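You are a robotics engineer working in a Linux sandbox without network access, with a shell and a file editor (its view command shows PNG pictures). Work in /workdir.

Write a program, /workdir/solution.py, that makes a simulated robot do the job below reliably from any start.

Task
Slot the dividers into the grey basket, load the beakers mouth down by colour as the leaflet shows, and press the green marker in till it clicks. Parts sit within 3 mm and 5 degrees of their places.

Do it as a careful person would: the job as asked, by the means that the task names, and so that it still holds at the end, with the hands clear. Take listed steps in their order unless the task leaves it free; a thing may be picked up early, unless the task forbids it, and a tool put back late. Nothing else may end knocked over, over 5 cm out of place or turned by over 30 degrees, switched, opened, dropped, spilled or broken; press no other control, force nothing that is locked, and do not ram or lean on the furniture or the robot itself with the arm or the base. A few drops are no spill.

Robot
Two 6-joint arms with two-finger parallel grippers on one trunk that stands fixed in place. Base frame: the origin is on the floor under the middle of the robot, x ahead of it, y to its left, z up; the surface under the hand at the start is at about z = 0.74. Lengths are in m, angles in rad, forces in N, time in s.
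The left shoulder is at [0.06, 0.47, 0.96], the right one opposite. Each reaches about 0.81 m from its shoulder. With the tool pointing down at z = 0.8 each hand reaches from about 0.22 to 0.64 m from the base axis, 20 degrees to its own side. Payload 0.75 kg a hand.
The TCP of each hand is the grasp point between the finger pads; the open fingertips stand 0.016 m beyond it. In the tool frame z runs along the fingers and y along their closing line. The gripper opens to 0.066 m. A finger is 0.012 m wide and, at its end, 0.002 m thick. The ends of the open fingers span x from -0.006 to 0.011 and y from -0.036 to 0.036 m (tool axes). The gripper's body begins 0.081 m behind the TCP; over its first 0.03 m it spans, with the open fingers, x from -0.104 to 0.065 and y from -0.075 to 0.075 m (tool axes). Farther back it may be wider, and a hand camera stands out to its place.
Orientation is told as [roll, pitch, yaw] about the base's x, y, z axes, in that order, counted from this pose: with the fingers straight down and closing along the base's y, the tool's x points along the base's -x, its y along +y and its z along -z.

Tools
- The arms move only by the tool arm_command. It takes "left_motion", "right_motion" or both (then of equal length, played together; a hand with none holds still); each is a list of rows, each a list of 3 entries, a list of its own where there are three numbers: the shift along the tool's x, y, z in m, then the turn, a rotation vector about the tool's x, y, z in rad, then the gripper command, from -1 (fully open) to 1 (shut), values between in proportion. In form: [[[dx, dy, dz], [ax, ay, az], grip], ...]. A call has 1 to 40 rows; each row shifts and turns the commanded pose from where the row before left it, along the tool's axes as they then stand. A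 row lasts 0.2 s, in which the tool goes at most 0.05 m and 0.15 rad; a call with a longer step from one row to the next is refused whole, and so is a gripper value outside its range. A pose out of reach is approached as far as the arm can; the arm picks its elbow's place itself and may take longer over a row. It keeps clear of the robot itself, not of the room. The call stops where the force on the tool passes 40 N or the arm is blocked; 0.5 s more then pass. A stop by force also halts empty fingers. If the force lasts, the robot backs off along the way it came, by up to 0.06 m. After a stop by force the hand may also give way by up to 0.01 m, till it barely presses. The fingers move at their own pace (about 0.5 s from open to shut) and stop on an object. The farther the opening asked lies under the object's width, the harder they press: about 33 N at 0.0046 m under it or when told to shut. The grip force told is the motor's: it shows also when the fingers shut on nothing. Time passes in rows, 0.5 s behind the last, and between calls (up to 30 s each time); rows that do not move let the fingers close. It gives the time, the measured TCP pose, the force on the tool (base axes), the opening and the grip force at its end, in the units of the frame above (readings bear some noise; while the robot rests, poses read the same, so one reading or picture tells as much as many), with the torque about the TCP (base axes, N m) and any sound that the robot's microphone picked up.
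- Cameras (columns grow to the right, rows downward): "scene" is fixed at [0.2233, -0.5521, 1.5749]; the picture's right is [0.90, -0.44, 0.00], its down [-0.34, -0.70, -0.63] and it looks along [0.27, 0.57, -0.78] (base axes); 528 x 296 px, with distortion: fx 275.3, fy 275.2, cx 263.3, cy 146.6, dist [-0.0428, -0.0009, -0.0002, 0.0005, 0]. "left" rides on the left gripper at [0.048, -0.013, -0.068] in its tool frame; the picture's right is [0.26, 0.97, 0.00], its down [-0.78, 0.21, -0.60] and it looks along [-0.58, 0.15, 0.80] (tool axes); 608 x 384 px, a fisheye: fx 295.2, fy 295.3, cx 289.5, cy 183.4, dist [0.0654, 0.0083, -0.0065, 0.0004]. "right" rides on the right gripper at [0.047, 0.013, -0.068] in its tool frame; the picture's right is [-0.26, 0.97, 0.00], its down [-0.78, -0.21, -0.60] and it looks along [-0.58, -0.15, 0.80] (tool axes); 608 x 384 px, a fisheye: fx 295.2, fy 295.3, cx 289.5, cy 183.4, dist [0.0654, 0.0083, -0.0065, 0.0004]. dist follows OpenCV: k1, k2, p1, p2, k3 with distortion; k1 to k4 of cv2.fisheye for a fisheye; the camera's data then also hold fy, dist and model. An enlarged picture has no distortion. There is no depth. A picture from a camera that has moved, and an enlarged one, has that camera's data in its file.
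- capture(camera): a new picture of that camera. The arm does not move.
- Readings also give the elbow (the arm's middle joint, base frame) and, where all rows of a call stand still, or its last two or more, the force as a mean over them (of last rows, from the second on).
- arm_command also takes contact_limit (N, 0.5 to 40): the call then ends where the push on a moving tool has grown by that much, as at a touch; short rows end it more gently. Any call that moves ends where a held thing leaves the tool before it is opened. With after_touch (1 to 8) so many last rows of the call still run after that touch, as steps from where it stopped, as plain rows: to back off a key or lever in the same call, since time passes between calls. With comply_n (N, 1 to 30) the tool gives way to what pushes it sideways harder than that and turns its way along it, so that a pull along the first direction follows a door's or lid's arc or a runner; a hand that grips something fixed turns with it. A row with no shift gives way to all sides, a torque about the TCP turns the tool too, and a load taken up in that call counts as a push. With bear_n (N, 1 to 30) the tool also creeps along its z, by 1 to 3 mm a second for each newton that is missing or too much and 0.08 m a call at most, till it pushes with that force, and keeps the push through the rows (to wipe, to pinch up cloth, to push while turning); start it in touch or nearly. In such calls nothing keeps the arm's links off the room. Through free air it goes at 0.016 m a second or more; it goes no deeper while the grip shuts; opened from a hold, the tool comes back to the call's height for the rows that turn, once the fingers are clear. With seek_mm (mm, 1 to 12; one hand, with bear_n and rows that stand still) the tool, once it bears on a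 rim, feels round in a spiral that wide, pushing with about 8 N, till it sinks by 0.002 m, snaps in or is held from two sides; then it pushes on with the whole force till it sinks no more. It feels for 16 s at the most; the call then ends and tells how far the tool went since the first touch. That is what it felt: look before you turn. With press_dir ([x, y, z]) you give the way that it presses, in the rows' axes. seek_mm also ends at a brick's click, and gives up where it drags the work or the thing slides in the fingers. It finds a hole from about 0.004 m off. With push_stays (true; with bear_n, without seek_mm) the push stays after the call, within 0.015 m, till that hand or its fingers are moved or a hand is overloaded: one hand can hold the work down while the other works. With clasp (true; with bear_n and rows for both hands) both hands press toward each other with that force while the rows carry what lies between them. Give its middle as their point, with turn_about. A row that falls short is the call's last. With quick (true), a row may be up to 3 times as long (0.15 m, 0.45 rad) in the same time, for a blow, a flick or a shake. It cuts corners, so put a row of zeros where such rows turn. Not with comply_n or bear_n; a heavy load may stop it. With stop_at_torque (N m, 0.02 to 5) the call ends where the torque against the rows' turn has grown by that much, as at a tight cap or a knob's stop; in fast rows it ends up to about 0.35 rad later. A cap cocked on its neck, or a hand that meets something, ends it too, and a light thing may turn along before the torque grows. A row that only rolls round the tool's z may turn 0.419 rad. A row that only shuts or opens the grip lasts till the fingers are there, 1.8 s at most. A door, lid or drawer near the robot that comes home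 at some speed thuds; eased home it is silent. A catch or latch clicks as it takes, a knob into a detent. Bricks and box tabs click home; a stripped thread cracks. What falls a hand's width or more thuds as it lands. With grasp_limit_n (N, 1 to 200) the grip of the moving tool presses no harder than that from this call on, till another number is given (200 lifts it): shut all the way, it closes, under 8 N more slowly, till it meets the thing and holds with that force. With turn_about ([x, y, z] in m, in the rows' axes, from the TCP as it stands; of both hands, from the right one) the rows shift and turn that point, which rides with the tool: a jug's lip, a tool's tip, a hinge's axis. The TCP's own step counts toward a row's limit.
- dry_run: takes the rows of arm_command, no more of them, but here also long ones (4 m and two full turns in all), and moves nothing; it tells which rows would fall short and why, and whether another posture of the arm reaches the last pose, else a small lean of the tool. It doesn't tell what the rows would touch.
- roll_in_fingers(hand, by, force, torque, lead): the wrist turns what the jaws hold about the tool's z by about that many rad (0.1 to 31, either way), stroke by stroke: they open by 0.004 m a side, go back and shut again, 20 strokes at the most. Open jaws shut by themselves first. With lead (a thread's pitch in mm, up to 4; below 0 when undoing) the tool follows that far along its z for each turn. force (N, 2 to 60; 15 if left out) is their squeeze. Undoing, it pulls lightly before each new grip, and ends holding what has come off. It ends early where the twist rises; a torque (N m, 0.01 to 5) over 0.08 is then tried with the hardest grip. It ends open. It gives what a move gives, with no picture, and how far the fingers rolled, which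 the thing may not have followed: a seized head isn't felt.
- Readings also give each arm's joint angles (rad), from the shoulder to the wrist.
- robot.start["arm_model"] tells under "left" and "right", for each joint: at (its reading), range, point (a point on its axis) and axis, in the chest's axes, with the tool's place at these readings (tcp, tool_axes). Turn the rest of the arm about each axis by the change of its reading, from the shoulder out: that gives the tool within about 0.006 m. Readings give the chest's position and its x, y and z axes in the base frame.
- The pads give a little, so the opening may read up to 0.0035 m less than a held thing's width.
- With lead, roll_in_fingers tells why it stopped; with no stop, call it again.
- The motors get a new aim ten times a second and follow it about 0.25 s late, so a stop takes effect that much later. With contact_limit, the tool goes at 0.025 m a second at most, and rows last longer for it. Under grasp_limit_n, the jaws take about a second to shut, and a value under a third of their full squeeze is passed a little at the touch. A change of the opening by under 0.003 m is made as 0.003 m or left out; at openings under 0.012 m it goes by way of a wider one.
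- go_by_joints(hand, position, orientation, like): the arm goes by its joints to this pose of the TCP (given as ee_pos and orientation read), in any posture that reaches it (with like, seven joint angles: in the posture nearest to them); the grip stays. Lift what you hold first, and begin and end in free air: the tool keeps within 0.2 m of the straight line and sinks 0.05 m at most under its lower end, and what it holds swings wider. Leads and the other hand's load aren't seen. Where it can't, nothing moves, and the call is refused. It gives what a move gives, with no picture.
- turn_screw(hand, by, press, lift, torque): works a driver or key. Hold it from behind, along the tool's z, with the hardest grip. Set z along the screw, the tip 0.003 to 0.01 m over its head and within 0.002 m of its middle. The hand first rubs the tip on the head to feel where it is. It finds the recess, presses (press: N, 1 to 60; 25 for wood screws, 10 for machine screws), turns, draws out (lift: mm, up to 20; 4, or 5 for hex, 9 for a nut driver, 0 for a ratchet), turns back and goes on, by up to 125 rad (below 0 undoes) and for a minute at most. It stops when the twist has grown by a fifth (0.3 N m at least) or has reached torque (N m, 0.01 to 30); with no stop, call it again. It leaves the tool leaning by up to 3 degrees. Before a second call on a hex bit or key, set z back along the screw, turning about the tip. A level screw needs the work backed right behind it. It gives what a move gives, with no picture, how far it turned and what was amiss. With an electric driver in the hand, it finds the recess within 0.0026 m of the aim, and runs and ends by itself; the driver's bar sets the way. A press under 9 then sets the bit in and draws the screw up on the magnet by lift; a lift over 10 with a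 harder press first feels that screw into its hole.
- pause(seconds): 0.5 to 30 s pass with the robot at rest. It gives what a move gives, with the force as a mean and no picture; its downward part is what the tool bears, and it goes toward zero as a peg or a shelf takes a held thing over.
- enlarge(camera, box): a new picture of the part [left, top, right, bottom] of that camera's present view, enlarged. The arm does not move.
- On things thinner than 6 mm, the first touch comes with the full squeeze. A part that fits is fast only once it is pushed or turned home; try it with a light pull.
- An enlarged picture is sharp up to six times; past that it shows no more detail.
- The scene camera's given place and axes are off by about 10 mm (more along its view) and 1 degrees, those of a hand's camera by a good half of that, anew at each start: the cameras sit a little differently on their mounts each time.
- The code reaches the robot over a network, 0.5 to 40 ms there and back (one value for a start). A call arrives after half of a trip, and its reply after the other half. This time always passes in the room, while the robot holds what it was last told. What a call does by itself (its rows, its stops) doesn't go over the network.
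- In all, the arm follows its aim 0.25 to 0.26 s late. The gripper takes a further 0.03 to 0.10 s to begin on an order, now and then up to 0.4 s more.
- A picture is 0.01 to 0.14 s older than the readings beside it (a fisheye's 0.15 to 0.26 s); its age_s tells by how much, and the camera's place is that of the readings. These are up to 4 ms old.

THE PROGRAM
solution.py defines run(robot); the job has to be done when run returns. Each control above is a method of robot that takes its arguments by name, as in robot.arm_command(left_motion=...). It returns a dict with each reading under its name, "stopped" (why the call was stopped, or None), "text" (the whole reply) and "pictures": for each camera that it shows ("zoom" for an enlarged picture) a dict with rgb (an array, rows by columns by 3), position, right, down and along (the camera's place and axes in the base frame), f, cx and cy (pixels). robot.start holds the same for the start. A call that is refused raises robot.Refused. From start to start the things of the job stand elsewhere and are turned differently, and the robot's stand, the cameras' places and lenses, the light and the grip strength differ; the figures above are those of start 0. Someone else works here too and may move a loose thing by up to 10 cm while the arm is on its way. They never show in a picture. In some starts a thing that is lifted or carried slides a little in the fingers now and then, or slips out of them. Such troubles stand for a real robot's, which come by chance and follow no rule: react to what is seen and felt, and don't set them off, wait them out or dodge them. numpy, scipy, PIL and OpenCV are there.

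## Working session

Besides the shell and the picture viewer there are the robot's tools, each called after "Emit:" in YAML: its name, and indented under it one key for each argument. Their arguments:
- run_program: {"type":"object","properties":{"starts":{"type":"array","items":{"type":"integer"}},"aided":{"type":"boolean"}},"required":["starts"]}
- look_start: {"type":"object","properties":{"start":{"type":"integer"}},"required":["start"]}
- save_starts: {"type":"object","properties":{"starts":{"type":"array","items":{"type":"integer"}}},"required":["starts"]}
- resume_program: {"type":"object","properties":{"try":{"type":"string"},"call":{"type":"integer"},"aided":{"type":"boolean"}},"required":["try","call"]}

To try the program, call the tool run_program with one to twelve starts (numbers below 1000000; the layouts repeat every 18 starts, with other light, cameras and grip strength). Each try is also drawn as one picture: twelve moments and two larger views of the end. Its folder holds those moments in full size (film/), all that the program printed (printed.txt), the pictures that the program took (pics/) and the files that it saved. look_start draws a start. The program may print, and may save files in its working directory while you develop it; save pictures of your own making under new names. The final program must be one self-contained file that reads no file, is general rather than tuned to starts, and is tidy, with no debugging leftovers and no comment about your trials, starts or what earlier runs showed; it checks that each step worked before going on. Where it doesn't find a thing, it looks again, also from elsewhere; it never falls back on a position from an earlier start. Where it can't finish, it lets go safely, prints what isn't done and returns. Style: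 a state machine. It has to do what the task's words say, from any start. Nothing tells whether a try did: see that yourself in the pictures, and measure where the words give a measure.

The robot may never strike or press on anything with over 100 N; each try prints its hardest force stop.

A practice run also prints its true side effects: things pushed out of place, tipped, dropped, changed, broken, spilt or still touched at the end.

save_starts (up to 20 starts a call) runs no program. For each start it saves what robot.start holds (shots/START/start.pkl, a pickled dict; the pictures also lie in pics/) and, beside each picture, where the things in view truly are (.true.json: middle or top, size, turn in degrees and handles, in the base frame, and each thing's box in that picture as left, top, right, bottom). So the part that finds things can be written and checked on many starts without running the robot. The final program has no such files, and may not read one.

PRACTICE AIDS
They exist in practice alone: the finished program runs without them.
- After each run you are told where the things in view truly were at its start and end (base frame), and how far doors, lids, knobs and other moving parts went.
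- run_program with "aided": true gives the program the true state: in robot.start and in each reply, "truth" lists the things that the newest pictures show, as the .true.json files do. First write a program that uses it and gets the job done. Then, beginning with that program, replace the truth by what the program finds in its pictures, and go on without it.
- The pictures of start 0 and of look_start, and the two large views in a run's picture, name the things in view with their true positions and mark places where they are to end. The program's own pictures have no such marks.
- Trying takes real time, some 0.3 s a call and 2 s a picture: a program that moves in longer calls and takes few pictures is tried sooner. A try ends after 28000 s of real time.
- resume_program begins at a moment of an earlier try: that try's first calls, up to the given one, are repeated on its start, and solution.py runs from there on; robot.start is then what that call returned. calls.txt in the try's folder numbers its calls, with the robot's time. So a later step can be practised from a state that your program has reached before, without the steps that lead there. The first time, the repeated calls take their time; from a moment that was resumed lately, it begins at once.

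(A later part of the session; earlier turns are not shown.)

Emit:
run_program:
  starts: [200,201,202,203,204,205,206,207,208,209,210,211]

```text
start 200: the program ran to its end; ended at 1304 s after 948 calls; force stops 0; side effects: none; picture: runs/038_start200/film.png
truly, at the start (base frame, m): grey beaker basket middle [0.463, 0.072, 0.766], turned -12.0 degrees; long black divider middle [0.468, 0.375, 0.768], turned -98.0 degrees; short white divider middle [0.519, 0.368, 0.768], turned 82.0 degrees; long black divider middle [0.571, 0.361, 0.768], turned -98.0 degrees; short white divider middle [0.622, 0.354, 0.768], turned 82.0 degrees; blue beaker middle [0.324, -0.151, 0.784], turned 68.0 degrees; blue beaker middle [0.463, -0.245, 0.784], turned 58.0 degrees; blue beaker middle [0.668, -0.354, 0.784], turned 114.0 degrees; yellow beaker middle [0.343, -0.236, 0.784], turned 84.0 degrees; yellow beaker middle [0.484, -0.375, 0.784], turned 100.0 degrees; yellow beaker middle [0.578, -0.131, 0.784], turned 84.0 degrees; red beaker middle [0.346, -0.371, 0.784], turned 122.0 degrees; red beaker middle [0.444, -0.152, 0.784], turned 89.0 degrees; red beaker middle [0.562, -0.271, 0.784], turned 112.0 degrees; green marker middle [0.365, 0.322, 0.756], turned -79.0 degrees; marker block middle [0.365, 0.322, 0.747], turned -79.0 degrees
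truly, at the end (base frame, m): grey beaker basket middle [0.464, 0.071, 0.766], turned -12.0 degrees; long black divider middle [0.474, 0.118, 0.768], turned -12.0 degrees; short white divider middle [0.43, 0.091, 0.768], turned 78.0 degrees; long black divider middle [0.459, 0.05, 0.768], turned -12.0 degrees; short white divider middle [0.503, 0.076, 0.768], turned 78.0 degrees; blue beaker middle [0.555, 0.138, 0.79], turned 101.0 degrees; blue beaker middle [0.481, 0.153, 0.79], turned 110.0 degrees; blue beaker middle [0.408, 0.166, 0.79], turned 170.0 degrees; yellow beaker middle [0.541, 0.068, 0.79], turned 107.0 degrees; yellow beaker middle [0.393, 0.1, 0.79], turned 166.0 degrees; yellow beaker middle [0.465, 0.082, 0.79], turned 105.0 degrees; red beaker middle [0.378, 0.03, 0.79], turned 144.0 degrees; red beaker middle [0.452, 0.015, 0.79], turned 100.0 degrees; red beaker middle [0.525, 0.0, 0.79], turned 135.0 degrees; green marker middle [0.44, -0.037, 0.795], turned 33.0 degrees; marker block middle [0.365, 0.322, 0.747], turned -79.0 degrees
pick: the yellow beaker has left the right hand

start 201: the program crashed; ended at 1338 s after 962 calls; force stops 0; side effects: beaker red is still touched; beaker red does not stay where it was left; picture: runs/038_start201/film.png
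truly, at the start (base frame, m): grey beaker basket middle [0.482, 0.007, 0.766], turned 54.0 degrees; long black divider middle [0.454, 0.299, 0.768], turned -72.0 degrees; short white divider middle [0.503, 0.315, 0.768], turned 108.0 degrees; long black divider middle [0.553, 0.331, 0.768], turned -72.0 degrees; short white divider middle [0.602, 0.347, 0.768], turned 108.0 degrees; blue beaker middle [0.394, -0.22, 0.784], turned 100.0 degrees; blue beaker middle [0.499, -0.283, 0.784], turned 103.0 degrees; blue beaker middle [0.566, -0.375, 0.784], turned 103.0 degrees; yellow beaker middle [0.367, -0.303, 0.784], turned 89.0 degrees; yellow beaker middle [0.483, -0.415, 0.784], turned 86.0 degrees; yellow beaker middle [0.605, -0.206, 0.784], turned 94.0 degrees; red beaker middle [0.341, -0.426, 0.784], turned 78.0 degrees; red beaker middle [0.481, -0.205, 0.784], turned 90.0 degrees; red beaker middle [0.593, -0.291, 0.784], turned 95.0 degrees; green marker middle [0.295, 0.247, 0.756], turned -102.0 degrees; marker block middle [0.295, 0.247, 0.747], turned -102.0 degrees
truly, at the end (base frame, m): grey beaker basket middle [0.419, 0.072, 0.766], turned 70.0 degrees; long black divider middle [0.44, 0.065, 0.768], turned 69.0 degrees; short white divider middle [0.42, 0.111, 0.768], turned 160.0 degrees; long black divider middle [0.374, 0.089, 0.768], turned -111.0 degrees; short white divider middle [0.393, 0.043, 0.768], turned 160.0 degrees; blue beaker middle [0.315, 0.031, 0.79], turned 124.0 degrees; blue beaker middle [0.367, 0.171, 0.79], turned 149.0 degrees; blue beaker middle [0.341, 0.102, 0.79], turned 161.0 degrees; yellow beaker middle [0.38, 0.007, 0.79], turned 91.0 degrees; yellow beaker middle [0.433, 0.147, 0.79], turned 111.0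 degrees; yellow beaker middle [0.407, 0.078, 0.79], turned 127.0 degrees; red beaker middle [0.498, 0.123, 0.79], turned 152.0 degrees; red beaker middle [0.383, -0.129, 0.899], turned -34.0 degrees; red beaker middle [0.593, -0.291, 0.784], turned 95.0 degrees; green marker middle [0.295, 0.247, 0.756], turned -102.0 degrees; marker block middle [0.295, 0.247, 0.747], turned -102.0 degrees
set: the red beaker has left the right hand
set: the red beaker cannot be put down as it is held
Traceback (most recent call last):
  File "solution.py", line 2352, in run
    state = getattr(self, state.value)()
  File "solution.py", line 2661, in set_down
    self.come_to(0.06, 0.002)
    ~~~~~~~~~~~~^^^^^^^^^^^^^
  File "solution.py", line 2579, in come_to
    arm, goal = self.move.arm, self.goal()
                               ~~~~~~~~~^^
  File "solution.py", line 2539, in goal
    raise Trouble(f'the {move.part.name} cannot be put down as it is held')
<run_path>.Trouble: the red beaker cannot be put down as it is held

During handling of the above exception, another exception occurred:

Traceback (most recent call last):
  File "solution.py", line 2833, in run
    Job(robot).run()
    ~~~~~~~~~~~~~~^^
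  File "solution.py", line 2357, in run
    self.move.arm.mishaps.append((self.move.start if state is State.PICK else self.move.end) @ self.move.grasp)
                                 ~~~~~~~~~~~~~~~~~~~~~~~~~~~~~~~~~~~~~~~~~~~~~~~~~~~~~~~~~~~~^~~~~~~~~~~~~~~~~
ValueError: matmul: Input operand 0 does not have enough dimensions (has 0, gufunc core with signature (n?,k),(k,m?)->(n?,m?) requires 1)

start 202: the program ran to its end; ended at 1282 s after 934 calls; force stops 0; side effects: none; picture: runs/038_start202/film.png
truly, at the start (base frame, m): grey beaker basket middle [0.509, 0.138, 0.766], turned 172.0 degrees; long black divider middle [0.457, 0.449, 0.768], turned -80.0 degrees; short white divider middle [0.508, 0.458, 0.768], turned 100.0 degrees; long black divider middle [0.559, 0.467, 0.768], turned -80.0 degrees; short white divider middle [0.611, 0.477, 0.768], turned 100.0 degrees; blue beaker middle [0.378, -0.052, 0.784], turned 108.0 degrees; blue beaker middle [0.481, -0.139, 0.784], turned 90.0 degrees; blue beaker middle [0.693, -0.144, 0.784], turned 90.0 degrees; yellow beaker middle [0.311, -0.16, 0.784], turned 102.0 degrees; yellow beaker middle [0.508, -0.252, 0.784], turned 65.0 degrees; yellow beaker middle [0.575, -0.059, 0.784], turned 98.0 degrees; red beaker middle [0.393, -0.27, 0.784], turned 113.0 degrees; red beaker middle [0.478, -0.062, 0.784], turned 86.0 degrees; red beaker middle [0.59, -0.143, 0.784], turned 101.0 degrees; green marker middle [0.319, 0.339, 0.756], turned -105.0 degrees; marker block middle [0.319, 0.339, 0.747], turned -105.0 degrees
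truly, at the end (base frame, m): grey beaker basket middle [0.509, 0.137, 0.766], turned 172.0 degrees; long black divider middle [0.512, 0.159, 0.768], turned -8.0 degrees; short white divider middle [0.47, 0.129, 0.768], turned 82.0 degrees; long black divider middle [0.503, 0.089, 0.768], turned -8.0 degrees; short white divider middle [0.544, 0.119, 0.768], turned 82.0 degrees; blue beaker middle [0.573, 0.047, 0.79], turned 123.0 degrees; blue beaker middle [0.425, 0.064, 0.79], turned 115.0 degrees; blue beaker middle [0.498, 0.055, 0.79], turned 116.0 degrees; yellow beaker middle [0.583, 0.115, 0.79], turned 139.0 degrees; yellow beaker middle [0.508, 0.125, 0.79], turned 113.0 degrees; yellow beaker middle [0.434, 0.134, 0.79], turned 147.0 degrees; red beaker middle [0.517, 0.194, 0.79], turned 139.0 degrees; red beaker middle [0.592, 0.185, 0.79], turned 112.0 degrees; red beaker middle [0.444, 0.203, 0.79], turned 139.0 degrees; green marker middle [0.524, 0.246, 0.795], turned -145.0 degrees; marker block middle [0.32, 0.339, 0.747], turned -105.0 degrees

start 203: the program ran to its end; ended at 1550 s after 1111 calls; force stops 0; side effects: none; picture: runs/038_start203/film.png
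truly, at the start (base frame, m): grey beaker basket middle [0.499, 0.048, 0.766], turned -171.0 degrees; long black divider middle [0.494, 0.383, 0.768], turned -112.0 degrees; short white divider middle [0.542, 0.363, 0.768], turned 68.0 degrees; long black divider middle [0.59, 0.344, 0.768], turned -112.0 degrees; short white divider middle [0.638, 0.324, 0.768], turned 68.0 degrees; blue beaker middle [0.366, -0.167, 0.784], turned 83.0 degrees; blue beaker middle [0.471, -0.238, 0.784], turned 87.0 degrees; blue beaker middle [0.584, -0.379, 0.784], turned 70.0 degrees; yellow beaker middle [0.338, -0.253, 0.784], turned 76.0 degrees; yellow beaker middle [0.465, -0.377, 0.784], turned 84.0 degrees; yellow beaker middle [0.571, -0.167, 0.784], turned 90.0 degrees; red beaker middle [0.386, -0.352, 0.784], turned 82.0 degrees; red beaker middle [0.467, -0.155, 0.784], turned 116.0 degrees; red beaker middle [0.683, -0.249, 0.784], turned 105.0 degrees; green marker middle [0.307, 0.18, 0.756], turned -94.0 degrees; marker block middle [0.307, 0.18, 0.747], turned -94.0 degrees
truly, at the end (base frame, m): grey beaker basket middle [0.482, 0.08, 0.766], turned -172.0 degrees; long black divider middle [0.478, 0.102, 0.768], turned -172.0 degrees; short white divider middle [0.446, 0.061, 0.768], turned -82.0 degrees; long black divider middle [0.489, 0.032, 0.768], turned -172.0 degrees; short white divider middle [0.52, 0.073, 0.768], turned -82.0 degrees; blue beaker middle [0.568, 0.009, 0.79], turned 103.0 degrees; blue beaker middle [0.418, -0.011, 0.79], turned 103.0 degrees; blue beaker middle [0.493, -0.001, 0.79], turned 97.0 degrees; yellow beaker middle [0.557, 0.079, 0.79], turned 129.0 degrees; yellow beaker middle [0.483, 0.067, 0.79], turned 148.0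 degrees; yellow beaker middle [0.409, 0.057, 0.79], turned 121.0 degrees; red beaker middle [0.547, 0.148, 0.79], turned 153.0 degrees; red beaker middle [0.474, 0.136, 0.79], turned 169.0 degrees; red beaker middle [0.4, 0.124, 0.79], turned 154.0 degrees; green marker middle [0.466, 0.188, 0.794], turned -97.0 degrees; steel baffle middle [0.515, 0.631, 0.749], turned -90.0 degrees

start 204: the program ran to its end; ended at 1486 s after 1053 calls; force stops 0; side effects: none; picture: runs/038_start204/film.png
truly, at the start (base frame, m): grey beaker basket middle [0.513, 0.161, 0.766], turned -156.0 degrees; long black divider middle [0.417, 0.459, 0.768], turned -83.0 degrees; short white divider middle [0.469, 0.465, 0.768], turned 97.0 degrees; long black divider middle [0.52, 0.472, 0.768], turned -83.0 degrees; short white divider middle [0.572, 0.478, 0.768], turned 97.0 degrees; blue beaker middle [0.308, -0.052, 0.784], turned 74.0 degrees; blue beaker middle [0.5, -0.154, 0.784], turned 83.0 degrees; blue beaker middle [0.563, -0.278, 0.784], turned 107.0 degrees; yellow beaker middle [0.369, -0.16, 0.784], turned 77.0 degrees; yellow beaker middle [0.466, -0.257, 0.784], turned 104.0 degrees; yellow beaker middle [0.563, -0.062, 0.784], turned 67.0 degrees; red beaker middle [0.383, -0.264, 0.784], turned 80.0 degrees; red beaker middle [0.474, -0.048, 0.784], turned 86.0 degrees; red beaker middle [0.605, -0.175, 0.784], turned 102.0 degrees; green marker middle [0.297, 0.299, 0.756], turned -85.0 degrees; marker block middle [0.297, 0.299, 0.747], turned -85.0 degrees
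truly, at the end (base frame, m): grey beaker basket middle [0.513, 0.16, 0.766], turned -156.0 degrees; long black divider middle [0.504, 0.181, 0.768], turned 24.0 degrees; short white divider middle [0.483, 0.134, 0.768], turned 114.0 degrees; long black divider middle [0.532, 0.117, 0.768], turned 24.0 degrees; short white divider middle [0.552, 0.164, 0.768], turned 114.0 degrees; blue beaker middle [0.614, 0.115, 0.79], turned 120.0 degrees; blue beaker middle [0.478, 0.055, 0.79], turned 95.0 degrees; blue beaker middle [0.546, 0.085, 0.79], turned 153.0 degrees; yellow beaker middle [0.517, 0.149, 0.79], turned 111.0 degrees; yellow beaker middle [0.587, 0.179, 0.79], turned 173.0 degrees; yellow beaker middle [0.449, 0.118, 0.79], turned 114.0 degrees; red beaker middle [0.489, 0.213, 0.79], turned 126.0 degrees; red beaker middle [0.558, 0.242, 0.79], turned 144.0 degrees; red beaker middle [0.42, 0.182, 0.79], turned 149.0 degrees; green marker middle [0.468, 0.261, 0.794], turned -96.0 degrees; divider stand middle [0.494, 0.468, 0.75], turned -83.0 degrees

start 205: the program ran to its end; ended at 1478 s after 1046 calls; force stops 0; side effects: none; picture: runs/038_start205/film.png
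truly, at the start (base frame, m): grey beaker basket middle [0.524, 0.048, 0.766], turned -110.0 degrees; long black divider middle [0.426, 0.365, 0.768], turned -105.0 degrees; short white divider middle [0.477, 0.351, 0.768], turned 75.0 degrees; long black divider middle [0.527, 0.337, 0.768], turned -105.0 degrees; short white divider middle [0.577, 0.324, 0.768], turned 75.0 degrees; blue beaker middle [0.315, -0.143, 0.784], turned 112.0 degrees; blue beaker middle [0.466, -0.25, 0.784], turned 86.0 degrees; blue beaker middle [0.678, -0.263, 0.784], turned 76.0 degrees; yellow beaker middle [0.355, -0.234, 0.784], turned 86.0 degrees; yellow beaker middle [0.467, -0.371, 0.784], turned 74.0 degrees; yellow beaker middle [0.591, -0.165, 0.784], turned 77.0 degrees; red beaker middle [0.335, -0.36, 0.784], turned 100.0 degrees; red beaker middle [0.458, -0.161, 0.784], turned 104.0 degrees; red beaker middle [0.569, -0.297, 0.784], turned 79.0 degrees; green marker middle [0.321, 0.321, 0.756], turned -92.0 degrees; marker block middle [0.321, 0.321, 0.747], turned -92.0 degrees
truly, at the end (base frame, m): grey beaker basket middle [0.484, 0.046, 0.766], turned -91.0 degrees; long black divider middle [0.462, 0.046, 0.768], turned -91.0 degrees; short white divider middle [0.497, 0.084, 0.768], turned 179.0 degrees; long black divider middle [0.532, 0.045, 0.768], turned -91.0 degrees; short white divider middle [0.496, 0.008, 0.768], turned 179.0 degrees; blue beaker middle [0.567, 0.045, 0.79], turned 110.0 degrees; blue beaker middle [0.568, 0.12, 0.79], turned 153.0 degrees; blue beaker middle [0.566, -0.031, 0.79], turned 98.0 degrees; yellow beaker middle [0.497, 0.121, 0.79], turned 153.0 degrees; yellow beaker middle [0.497, 0.045, 0.79], turned 107.0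 degrees; yellow beaker middle [0.496, -0.029, 0.79], turned 87.0 degrees; red beaker middle [0.427, 0.121, 0.79], turned 145.0 degrees; red beaker middle [0.426, -0.028, 0.79], turned 116.0 degrees; red beaker middle [0.428, 0.047, 0.79], turned 112.0 degrees; green marker middle [0.374, 0.048, 0.795], turned -92.0 degrees; marker block middle [0.321, 0.32, 0.747], turned -92.0 degrees

start 206: the program ran to its end; ended at 1306 s after 954 calls; force stops 0; side effects: none; picture: runs/038_start206/film.png
truly, at the start (base frame, m): grey beaker basket middle [0.435, 0.04, 0.766], turned -98.0 degrees; long black divider middle [0.405, 0.312, 0.768], turned -82.0 degrees; short white divider middle [0.456, 0.319, 0.768], turned 98.0 degrees; long black divider middle [0.508, 0.326, 0.768], turned -82.0 degrees; short white divider middle [0.559, 0.334, 0.768], turned 98.0 degrees; blue beaker middle [0.344, -0.203, 0.784], turned 89.0 degrees; blue beaker middle [0.448, -0.285, 0.784], turned 81.0 degrees; blue beaker middle [0.535, -0.391, 0.784], turned 81.0 degrees; yellow beaker middle [0.293, -0.3, 0.784], turned 65.0 degrees; yellow beaker middle [0.413, -0.387, 0.784], turned 100.0 degrees; yellow beaker middle [0.577, -0.153, 0.784], turned 93.0 degrees; red beaker middle [0.326, -0.427, 0.784], turned 112.0 degrees; red beaker middle [0.468, -0.207, 0.784], turned 90.0 degrees; red beaker middle [0.546, -0.264, 0.784], turned 88.0 degrees; green marker middle [0.293, 0.222, 0.756], turned -70.0 degrees; marker block middle [0.293, 0.222, 0.747], turned -70.0 degrees
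truly, at the end (base frame, m): grey beaker basket middle [0.437, 0.041, 0.766], turned -97.0 degrees; long black divider middle [0.415, 0.043, 0.768], turned -97.0 degrees; short white divider middle [0.455, 0.075, 0.768], turned 173.0 degrees; long black divider middle [0.485, 0.034, 0.768], turned -97.0 degrees; short white divider middle [0.446, 0.001, 0.768], turned 173.0 degrees; blue beaker middle [0.53, 0.105, 0.79], turned 126.0 degrees; blue beaker middle [0.511, -0.044, 0.79], turned 97.0 degrees; blue beaker middle [0.52, 0.03, 0.79], turned 74.0 degrees; yellow beaker middle [0.46, 0.113, 0.79], turned 115.0 degrees; yellow beaker middle [0.441, -0.036, 0.79], turned 127.0 degrees; yellow beaker middle [0.45, 0.039, 0.79], turned 108.0 degrees; red beaker middle [0.372, -0.027, 0.79], turned 139.0 degrees; red beaker middle [0.381, 0.047, 0.79], turned 105.0 degrees; red beaker middle [0.391, 0.122, 0.79], turned 126.0 degrees; green marker middle [0.328, 0.055, 0.794], turned -67.0 degrees; steel baffle middle [0.465, 0.581, 0.749], turned -90.0 degrees

start 207: the program ran to its end; ended at 1803 s after 1288 calls; force stops 0; side effects: none; picture: runs/038_start207/film.png
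truly, at the start (base frame, m): grey beaker basket middle [0.529, 0.044, 0.766], turned 161.0 degrees; long black divider middle [0.545, 0.354, 0.768], turned -82.0 degrees; short white divider middle [0.597, 0.361, 0.768], turned 98.0 degrees; long black divider middle [0.648, 0.369, 0.768], turned -82.0 degrees; short white divider middle [0.7, 0.376, 0.768], turned 98.0 degrees; blue beaker middle [0.362, -0.162, 0.784], turned 106.0 degrees; blue beaker middle [0.525, -0.247, 0.784], turned 119.0 degrees; blue beaker middle [0.693, -0.323, 0.784], turned 87.0 degrees; yellow beaker middle [0.404, -0.246, 0.784], turned 83.0 degrees; yellow beaker middle [0.551, -0.364, 0.784], turned 106.0 degrees; yellow beaker middle [0.627, -0.172, 0.784], turned 93.0 degrees; red beaker middle [0.429, -0.389, 0.784], turned 97.0 degrees; red beaker middle [0.531, -0.155, 0.784], turned 90.0 degrees; red beaker middle [0.75, -0.197, 0.784], turned 93.0 degrees; green marker middle [0.442, 0.291, 0.756], turned -111.0 degrees; marker block middle [0.442, 0.291, 0.747], turned -111.0 degrees
truly, at the end (base frame, m): grey beaker basket middle [0.511, 0.059, 0.766], turned 174.0 degrees; long black divider middle [0.513, 0.081, 0.768], turned -6.0 degrees; short white divider middle [0.471, 0.051, 0.768], turned 84.0 degrees; long black divider middle [0.506, 0.012, 0.768], turned -6.0 degrees; short white divider middle [0.546, 0.043, 0.768], turned 84.0 degrees; blue beaker middle [0.428, -0.017, 0.79], turned 111.0 degrees; blue beaker middle [0.503, -0.024, 0.79], turned 136.0 degrees; blue beaker middle [0.577, -0.03, 0.79], turned 164.0 degrees; yellow beaker middle [0.584, 0.039, 0.79], turned 122.0 degrees; yellow beaker middle [0.435, 0.054, 0.79], turned 146.0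 degrees; yellow beaker middle [0.509, 0.047, 0.79], turned 132.0 degrees; red beaker middle [0.517, 0.116, 0.79], turned -170.0 degrees; red beaker middle [0.442, 0.125, 0.79], turned 39.0 degrees; red beaker middle [0.591, 0.108, 0.79], turned 46.0 degrees; green marker middle [0.522, 0.168, 0.794], turned -150.0 degrees; marker block middle [0.442, 0.291, 0.747], turned -111.0 degrees
set: the blue beaker has left the right hand
set: something stands where the beaker is to go
set: the blue beaker has left the right hand
set: the yellow beaker has left the right hand
set: the red beaker has left the right hand

start 208: the program ran to its end; ended at 1430 s after 1028 calls; force stops 0; side effects: none; picture: runs/038_start208/film.png
truly, at the start (base frame, m): grey beaker basket middle [0.537, 0.049, 0.766], turned -74.0 degrees; long black divider middle [0.443, 0.436, 0.768], turned -126.0 degrees; short white divider middle [0.485, 0.405, 0.768], turned 54.0 degrees; long black divider middle [0.527, 0.375, 0.768], turned -126.0 degrees; short white divider middle [0.569, 0.345, 0.768], turned 54.0 degrees; blue beaker middle [0.322, -0.097, 0.784], turned 84.0 degrees; blue beaker middle [0.474, -0.258, 0.784], turned 82.0 degrees; blue beaker middle [0.657, -0.353, 0.784], turned 116.0 degrees; yellow beaker middle [0.336, -0.255, 0.784], turned 66.0 degrees; yellow beaker middle [0.562, -0.342, 0.784], turned 72.0 degrees; yellow beaker middle [0.594, -0.172, 0.784], turned 90.0 degrees; red beaker middle [0.42, -0.357, 0.784], turned 114.0 degrees; red beaker middle [0.462, -0.16, 0.784], turned 92.0 degrees; red beaker middle [0.682, -0.232, 0.784], turned 63.0 degrees; green marker middle [0.313, 0.279, 0.756], turned -76.0 degrees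; marker block middle [0.313, 0.279, 0.747], turned -76.0 degrees
truly, at the end (base frame, m): grey beaker basket middle [0.497, 0.055, 0.766], turned -91.0 degrees; long black divider middle [0.475, 0.056, 0.768], turned 89.0 degrees; short white divider middle [0.51, 0.092, 0.768], turned -1.0 degrees; long black divider middle [0.545, 0.055, 0.768], turned 89.0 degrees; short white divider middle [0.509, 0.017, 0.768], turned -1.0 degrees; blue beaker middle [0.579, 0.054, 0.79], turned 150.0 degrees; blue beaker middle [0.581, 0.128, 0.79], turned 159.0 degrees; blue beaker middle [0.578, -0.021, 0.79], turned 148.0 degrees; yellow beaker middle [0.511, 0.129, 0.79], turned 120.0 degrees; yellow beaker middle [0.509, -0.02, 0.79], turned 105.0 degrees; yellow beaker middle [0.509, 0.055, 0.79], turned 123.0 degrees; red beaker middle [0.44, 0.13, 0.79], turned 179.0 degrees; red beaker middle [0.439, -0.018, 0.79], turned 98.0 degrees; red beaker middle [0.44, 0.057, 0.79], turned 108.0 degrees; green marker middle [0.387, 0.057, 0.795], turned -76.0 degrees; divider stand middle [0.505, 0.391, 0.75], turned -126.0 degrees

start 209: the program ran to its end; ended at 1707 s after 1239 calls; force stops 0; side effects: none; picture: runs/038_start209/film.png
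truly, at the start (base frame, m): grey beaker basket middle [0.508, -0.013, 0.766], turned -100.0 degrees; long black divider middle [0.443, 0.275, 0.768], turned -75.0 degrees; short white divider middle [0.493, 0.288, 0.768], turned 105.0 degrees; long black divider middle [0.544, 0.301, 0.768], turned -75.0 degrees; short white divider middle [0.594, 0.314, 0.768], turned 105.0 degrees; blue beaker middle [0.32, -0.224, 0.784], turned 70.0 degrees; blue beaker middle [0.458, -0.33, 0.784], turned 92.0 degrees; blue beaker middle [0.68, -0.45, 0.784], turned 111.0 degrees; yellow beaker middle [0.316, -0.342, 0.784], turned 120.0 degrees; yellow beaker middle [0.469, -0.433, 0.784], turned 97.0 degrees; yellow beaker middle [0.611, -0.244, 0.784], turned 64.0 degrees; red beaker middle [0.33, -0.431, 0.784], turned 87.0 degrees; red beaker middle [0.485, -0.218, 0.784], turned 89.0 degrees; red beaker middle [0.621, -0.347, 0.784], turned 87.0 degrees; green marker middle [0.323, 0.199, 0.756], turned -61.0 degrees; marker block middle [0.323, 0.199, 0.747], turned -61.0 degrees
truly, at the end (base frame, m): grey beaker basket middle [0.485, 0.016, 0.766], turned -111.0 degrees; long black divider middle [0.464, 0.023, 0.768], turned -111.0 degrees; short white divider middle [0.51, 0.046, 0.768], turned 159.0 degrees; long black divider middle [0.529, -0.001, 0.768], turned -111.0 degrees; short white divider middle [0.484, -0.024, 0.768], turned 159.0 degrees; blue beaker middle [0.588, 0.056, 0.79], turned 106.0 degrees; blue beaker middle [0.535, -0.084, 0.79], turned 107.0 degrees; blue beaker middle [0.563, -0.014, 0.79], turned 157.0 degrees; yellow beaker middle [0.523, 0.08, 0.79], turned -180.0 degrees; yellow beaker middle [0.469, -0.059, 0.79], turned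 121.0 degrees; yellow beaker middle [0.496, 0.011, 0.79], turned 89.0 degrees; red beaker middle [0.459, 0.106, 0.79], turned 14.0 degrees; red beaker middle [0.406, -0.033, 0.79], turned 79.0 degrees; red beaker middle [0.431, 0.036, 0.79], turned 112.0 degrees; green marker middle [0.382, 0.055, 0.794], turned -69.0 degrees; black filter handle middle [0.35, 0.6, 0.765], turned -90.0 degrees
set: the red beaker has left the left hand
set: the red beaker has left the left hand

start 210: the program ran to its end; ended at 1292 s after 913 calls; force stops 0; side effects: none; picture: runs/038_start210/film.png
truly, at the start (base frame, m): grey beaker basket middle [0.409, 0.058, 0.766], turned -90.0 degrees; long black divider middle [0.446, 0.386, 0.768], turned -122.0 degrees; short white divider middle [0.49, 0.358, 0.768], turned 58.0 degrees; long black divider middle [0.534, 0.331, 0.768], turned -122.0 degrees; short white divider middle [0.578, 0.303, 0.768], turned 58.0 degrees; blue beaker middle [0.318, -0.137, 0.784], turned 78.0 degrees; blue beaker middle [0.435, -0.24, 0.784], turned 105.0 degrees; blue beaker middle [0.53, -0.364, 0.784], turned 87.0 degrees; yellow beaker middle [0.283, -0.243, 0.784], turned 91.0 degrees; yellow beaker middle [0.445, -0.336, 0.784], turned 90.0 degrees; yellow beaker middle [0.517, -0.152, 0.784], turned 92.0 degrees; red beaker middle [0.333, -0.354, 0.784], turned 102.0 degrees; red beaker middle [0.433, -0.124, 0.784], turned 82.0 degrees; red beaker middle [0.545, -0.234, 0.784], turned 93.0 degrees; green marker middle [0.331, 0.291, 0.756], turned -104.0 degrees; marker block middle [0.331, 0.291, 0.747], turned -104.0 degrees
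truly, at the end (base frame, m): grey beaker basket middle [0.409, 0.056, 0.766], turned -90.0 degrees; long black divider middle [0.457, 0.057, 0.768], turned 90.0 degrees; short white divider middle [0.421, 0.095, 0.768], turned 0.0 degrees; long black divider middle [0.386, 0.057, 0.768], turned 90.0 degrees; short white divider middle [0.421, 0.019, 0.768], turned 0.0 degrees; blue beaker middle [0.492, 0.056, 0.79], turned 78.0 degrees; blue beaker middle [0.492, -0.018, 0.79], turned 116.0 degrees; blue beaker middle [0.492, 0.132, 0.79], turned 155.0 degrees; yellow beaker middle [0.422, 0.131, 0.79], turned 113.0 degrees; yellow beaker middle [0.422, -0.018, 0.79], turned 112.0 degrees; yellow beaker middle [0.422, 0.058, 0.79], turned 114.0 degrees; red beaker middle [0.351, -0.017, 0.79], turned 123.0 degrees; red beaker middle [0.352, 0.058, 0.79], turned 94.0 degrees; red beaker middle [0.351, 0.132, 0.79], turned 124.0 degrees; green marker middle [0.299, 0.056, 0.794], turned -94.0 degrees; marker block middle [0.332, 0.29, 0.747], turned -104.0 degrees

start 211: the program ran to its end; ended at 1494 s after 1053 calls; force stops 0; side effects: none; picture: runs/038_start211/film.png
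truly, at the start (base frame, m): grey beaker basket middle [0.517, 0.223, 0.766], turned -91.0 degrees; long black divider middle [0.398, 0.499, 0.768], turned -89.0 degrees; short white divider middle [0.45, 0.5, 0.768], turned 91.0 degrees; long black divider middle [0.502, 0.501, 0.768], turned -89.0 degrees; short white divider middle [0.554, 0.502, 0.768], turned 91.0 degrees; blue beaker middle [0.4, 0.041, 0.784], turned 104.0 degrees; blue beaker middle [0.474, -0.108, 0.784], turned 79.0 degrees; blue beaker middle [0.595, -0.229, 0.784], turned 101.0 degrees; yellow beaker middle [0.362, -0.101, 0.784], turned 72.0 degrees; yellow beaker middle [0.467, -0.192, 0.784], turned 81.0 degrees; yellow beaker middle [0.574, 0.003, 0.784], turned 111.0 degrees; red beaker middle [0.352, -0.218, 0.784], turned 98.0 degrees; red beaker middle [0.482, -0.023, 0.784], turned 84.0 degrees; red beaker middle [0.617, -0.094, 0.784], turned 85.0 degrees; green marker middle [0.295, 0.349, 0.756], turned -101.0 degrees; marker block middle [0.295, 0.349, 0.747], turned -101.0 degrees
truly, at the end (base frame, m): grey beaker basket middle [0.52, 0.222, 0.766], turned -91.0 degrees; long black divider middle [0.568, 0.221, 0.768], turned 89.0 degrees; short white divider middle [0.533, 0.184, 0.768], turned -1.0 degrees; long black divider middle [0.498, 0.223, 0.768], turned 89.0 degrees; short white divider middle [0.534, 0.259, 0.768], turned -2.0 degrees; blue beaker middle [0.601, 0.145, 0.79], turned 115.0 degrees; blue beaker middle [0.605, 0.294, 0.79], turned 124.0 degrees; blue beaker middle [0.602, 0.221, 0.79], turned 179.0 degrees; yellow beaker middle [0.533, 0.221, 0.79], turned 93.0 degrees; yellow beaker middle [0.535, 0.297, 0.79], turned 146.0 degrees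; yellow beaker middle [0.532, 0.146, 0.79], turned 133.0 degrees; red beaker middle [0.465, 0.298, 0.79], turned 130.0 degrees; red beaker middle [0.461, 0.148, 0.79], turned 94.0 degrees; red beaker middle [0.463, 0.223, 0.79], turned 129.0 degrees; green marker middle [0.41, 0.225, 0.794], turned -113.0 degrees; divider stand middle [0.476, 0.5, 0.75], turned -89.0 degrees
```

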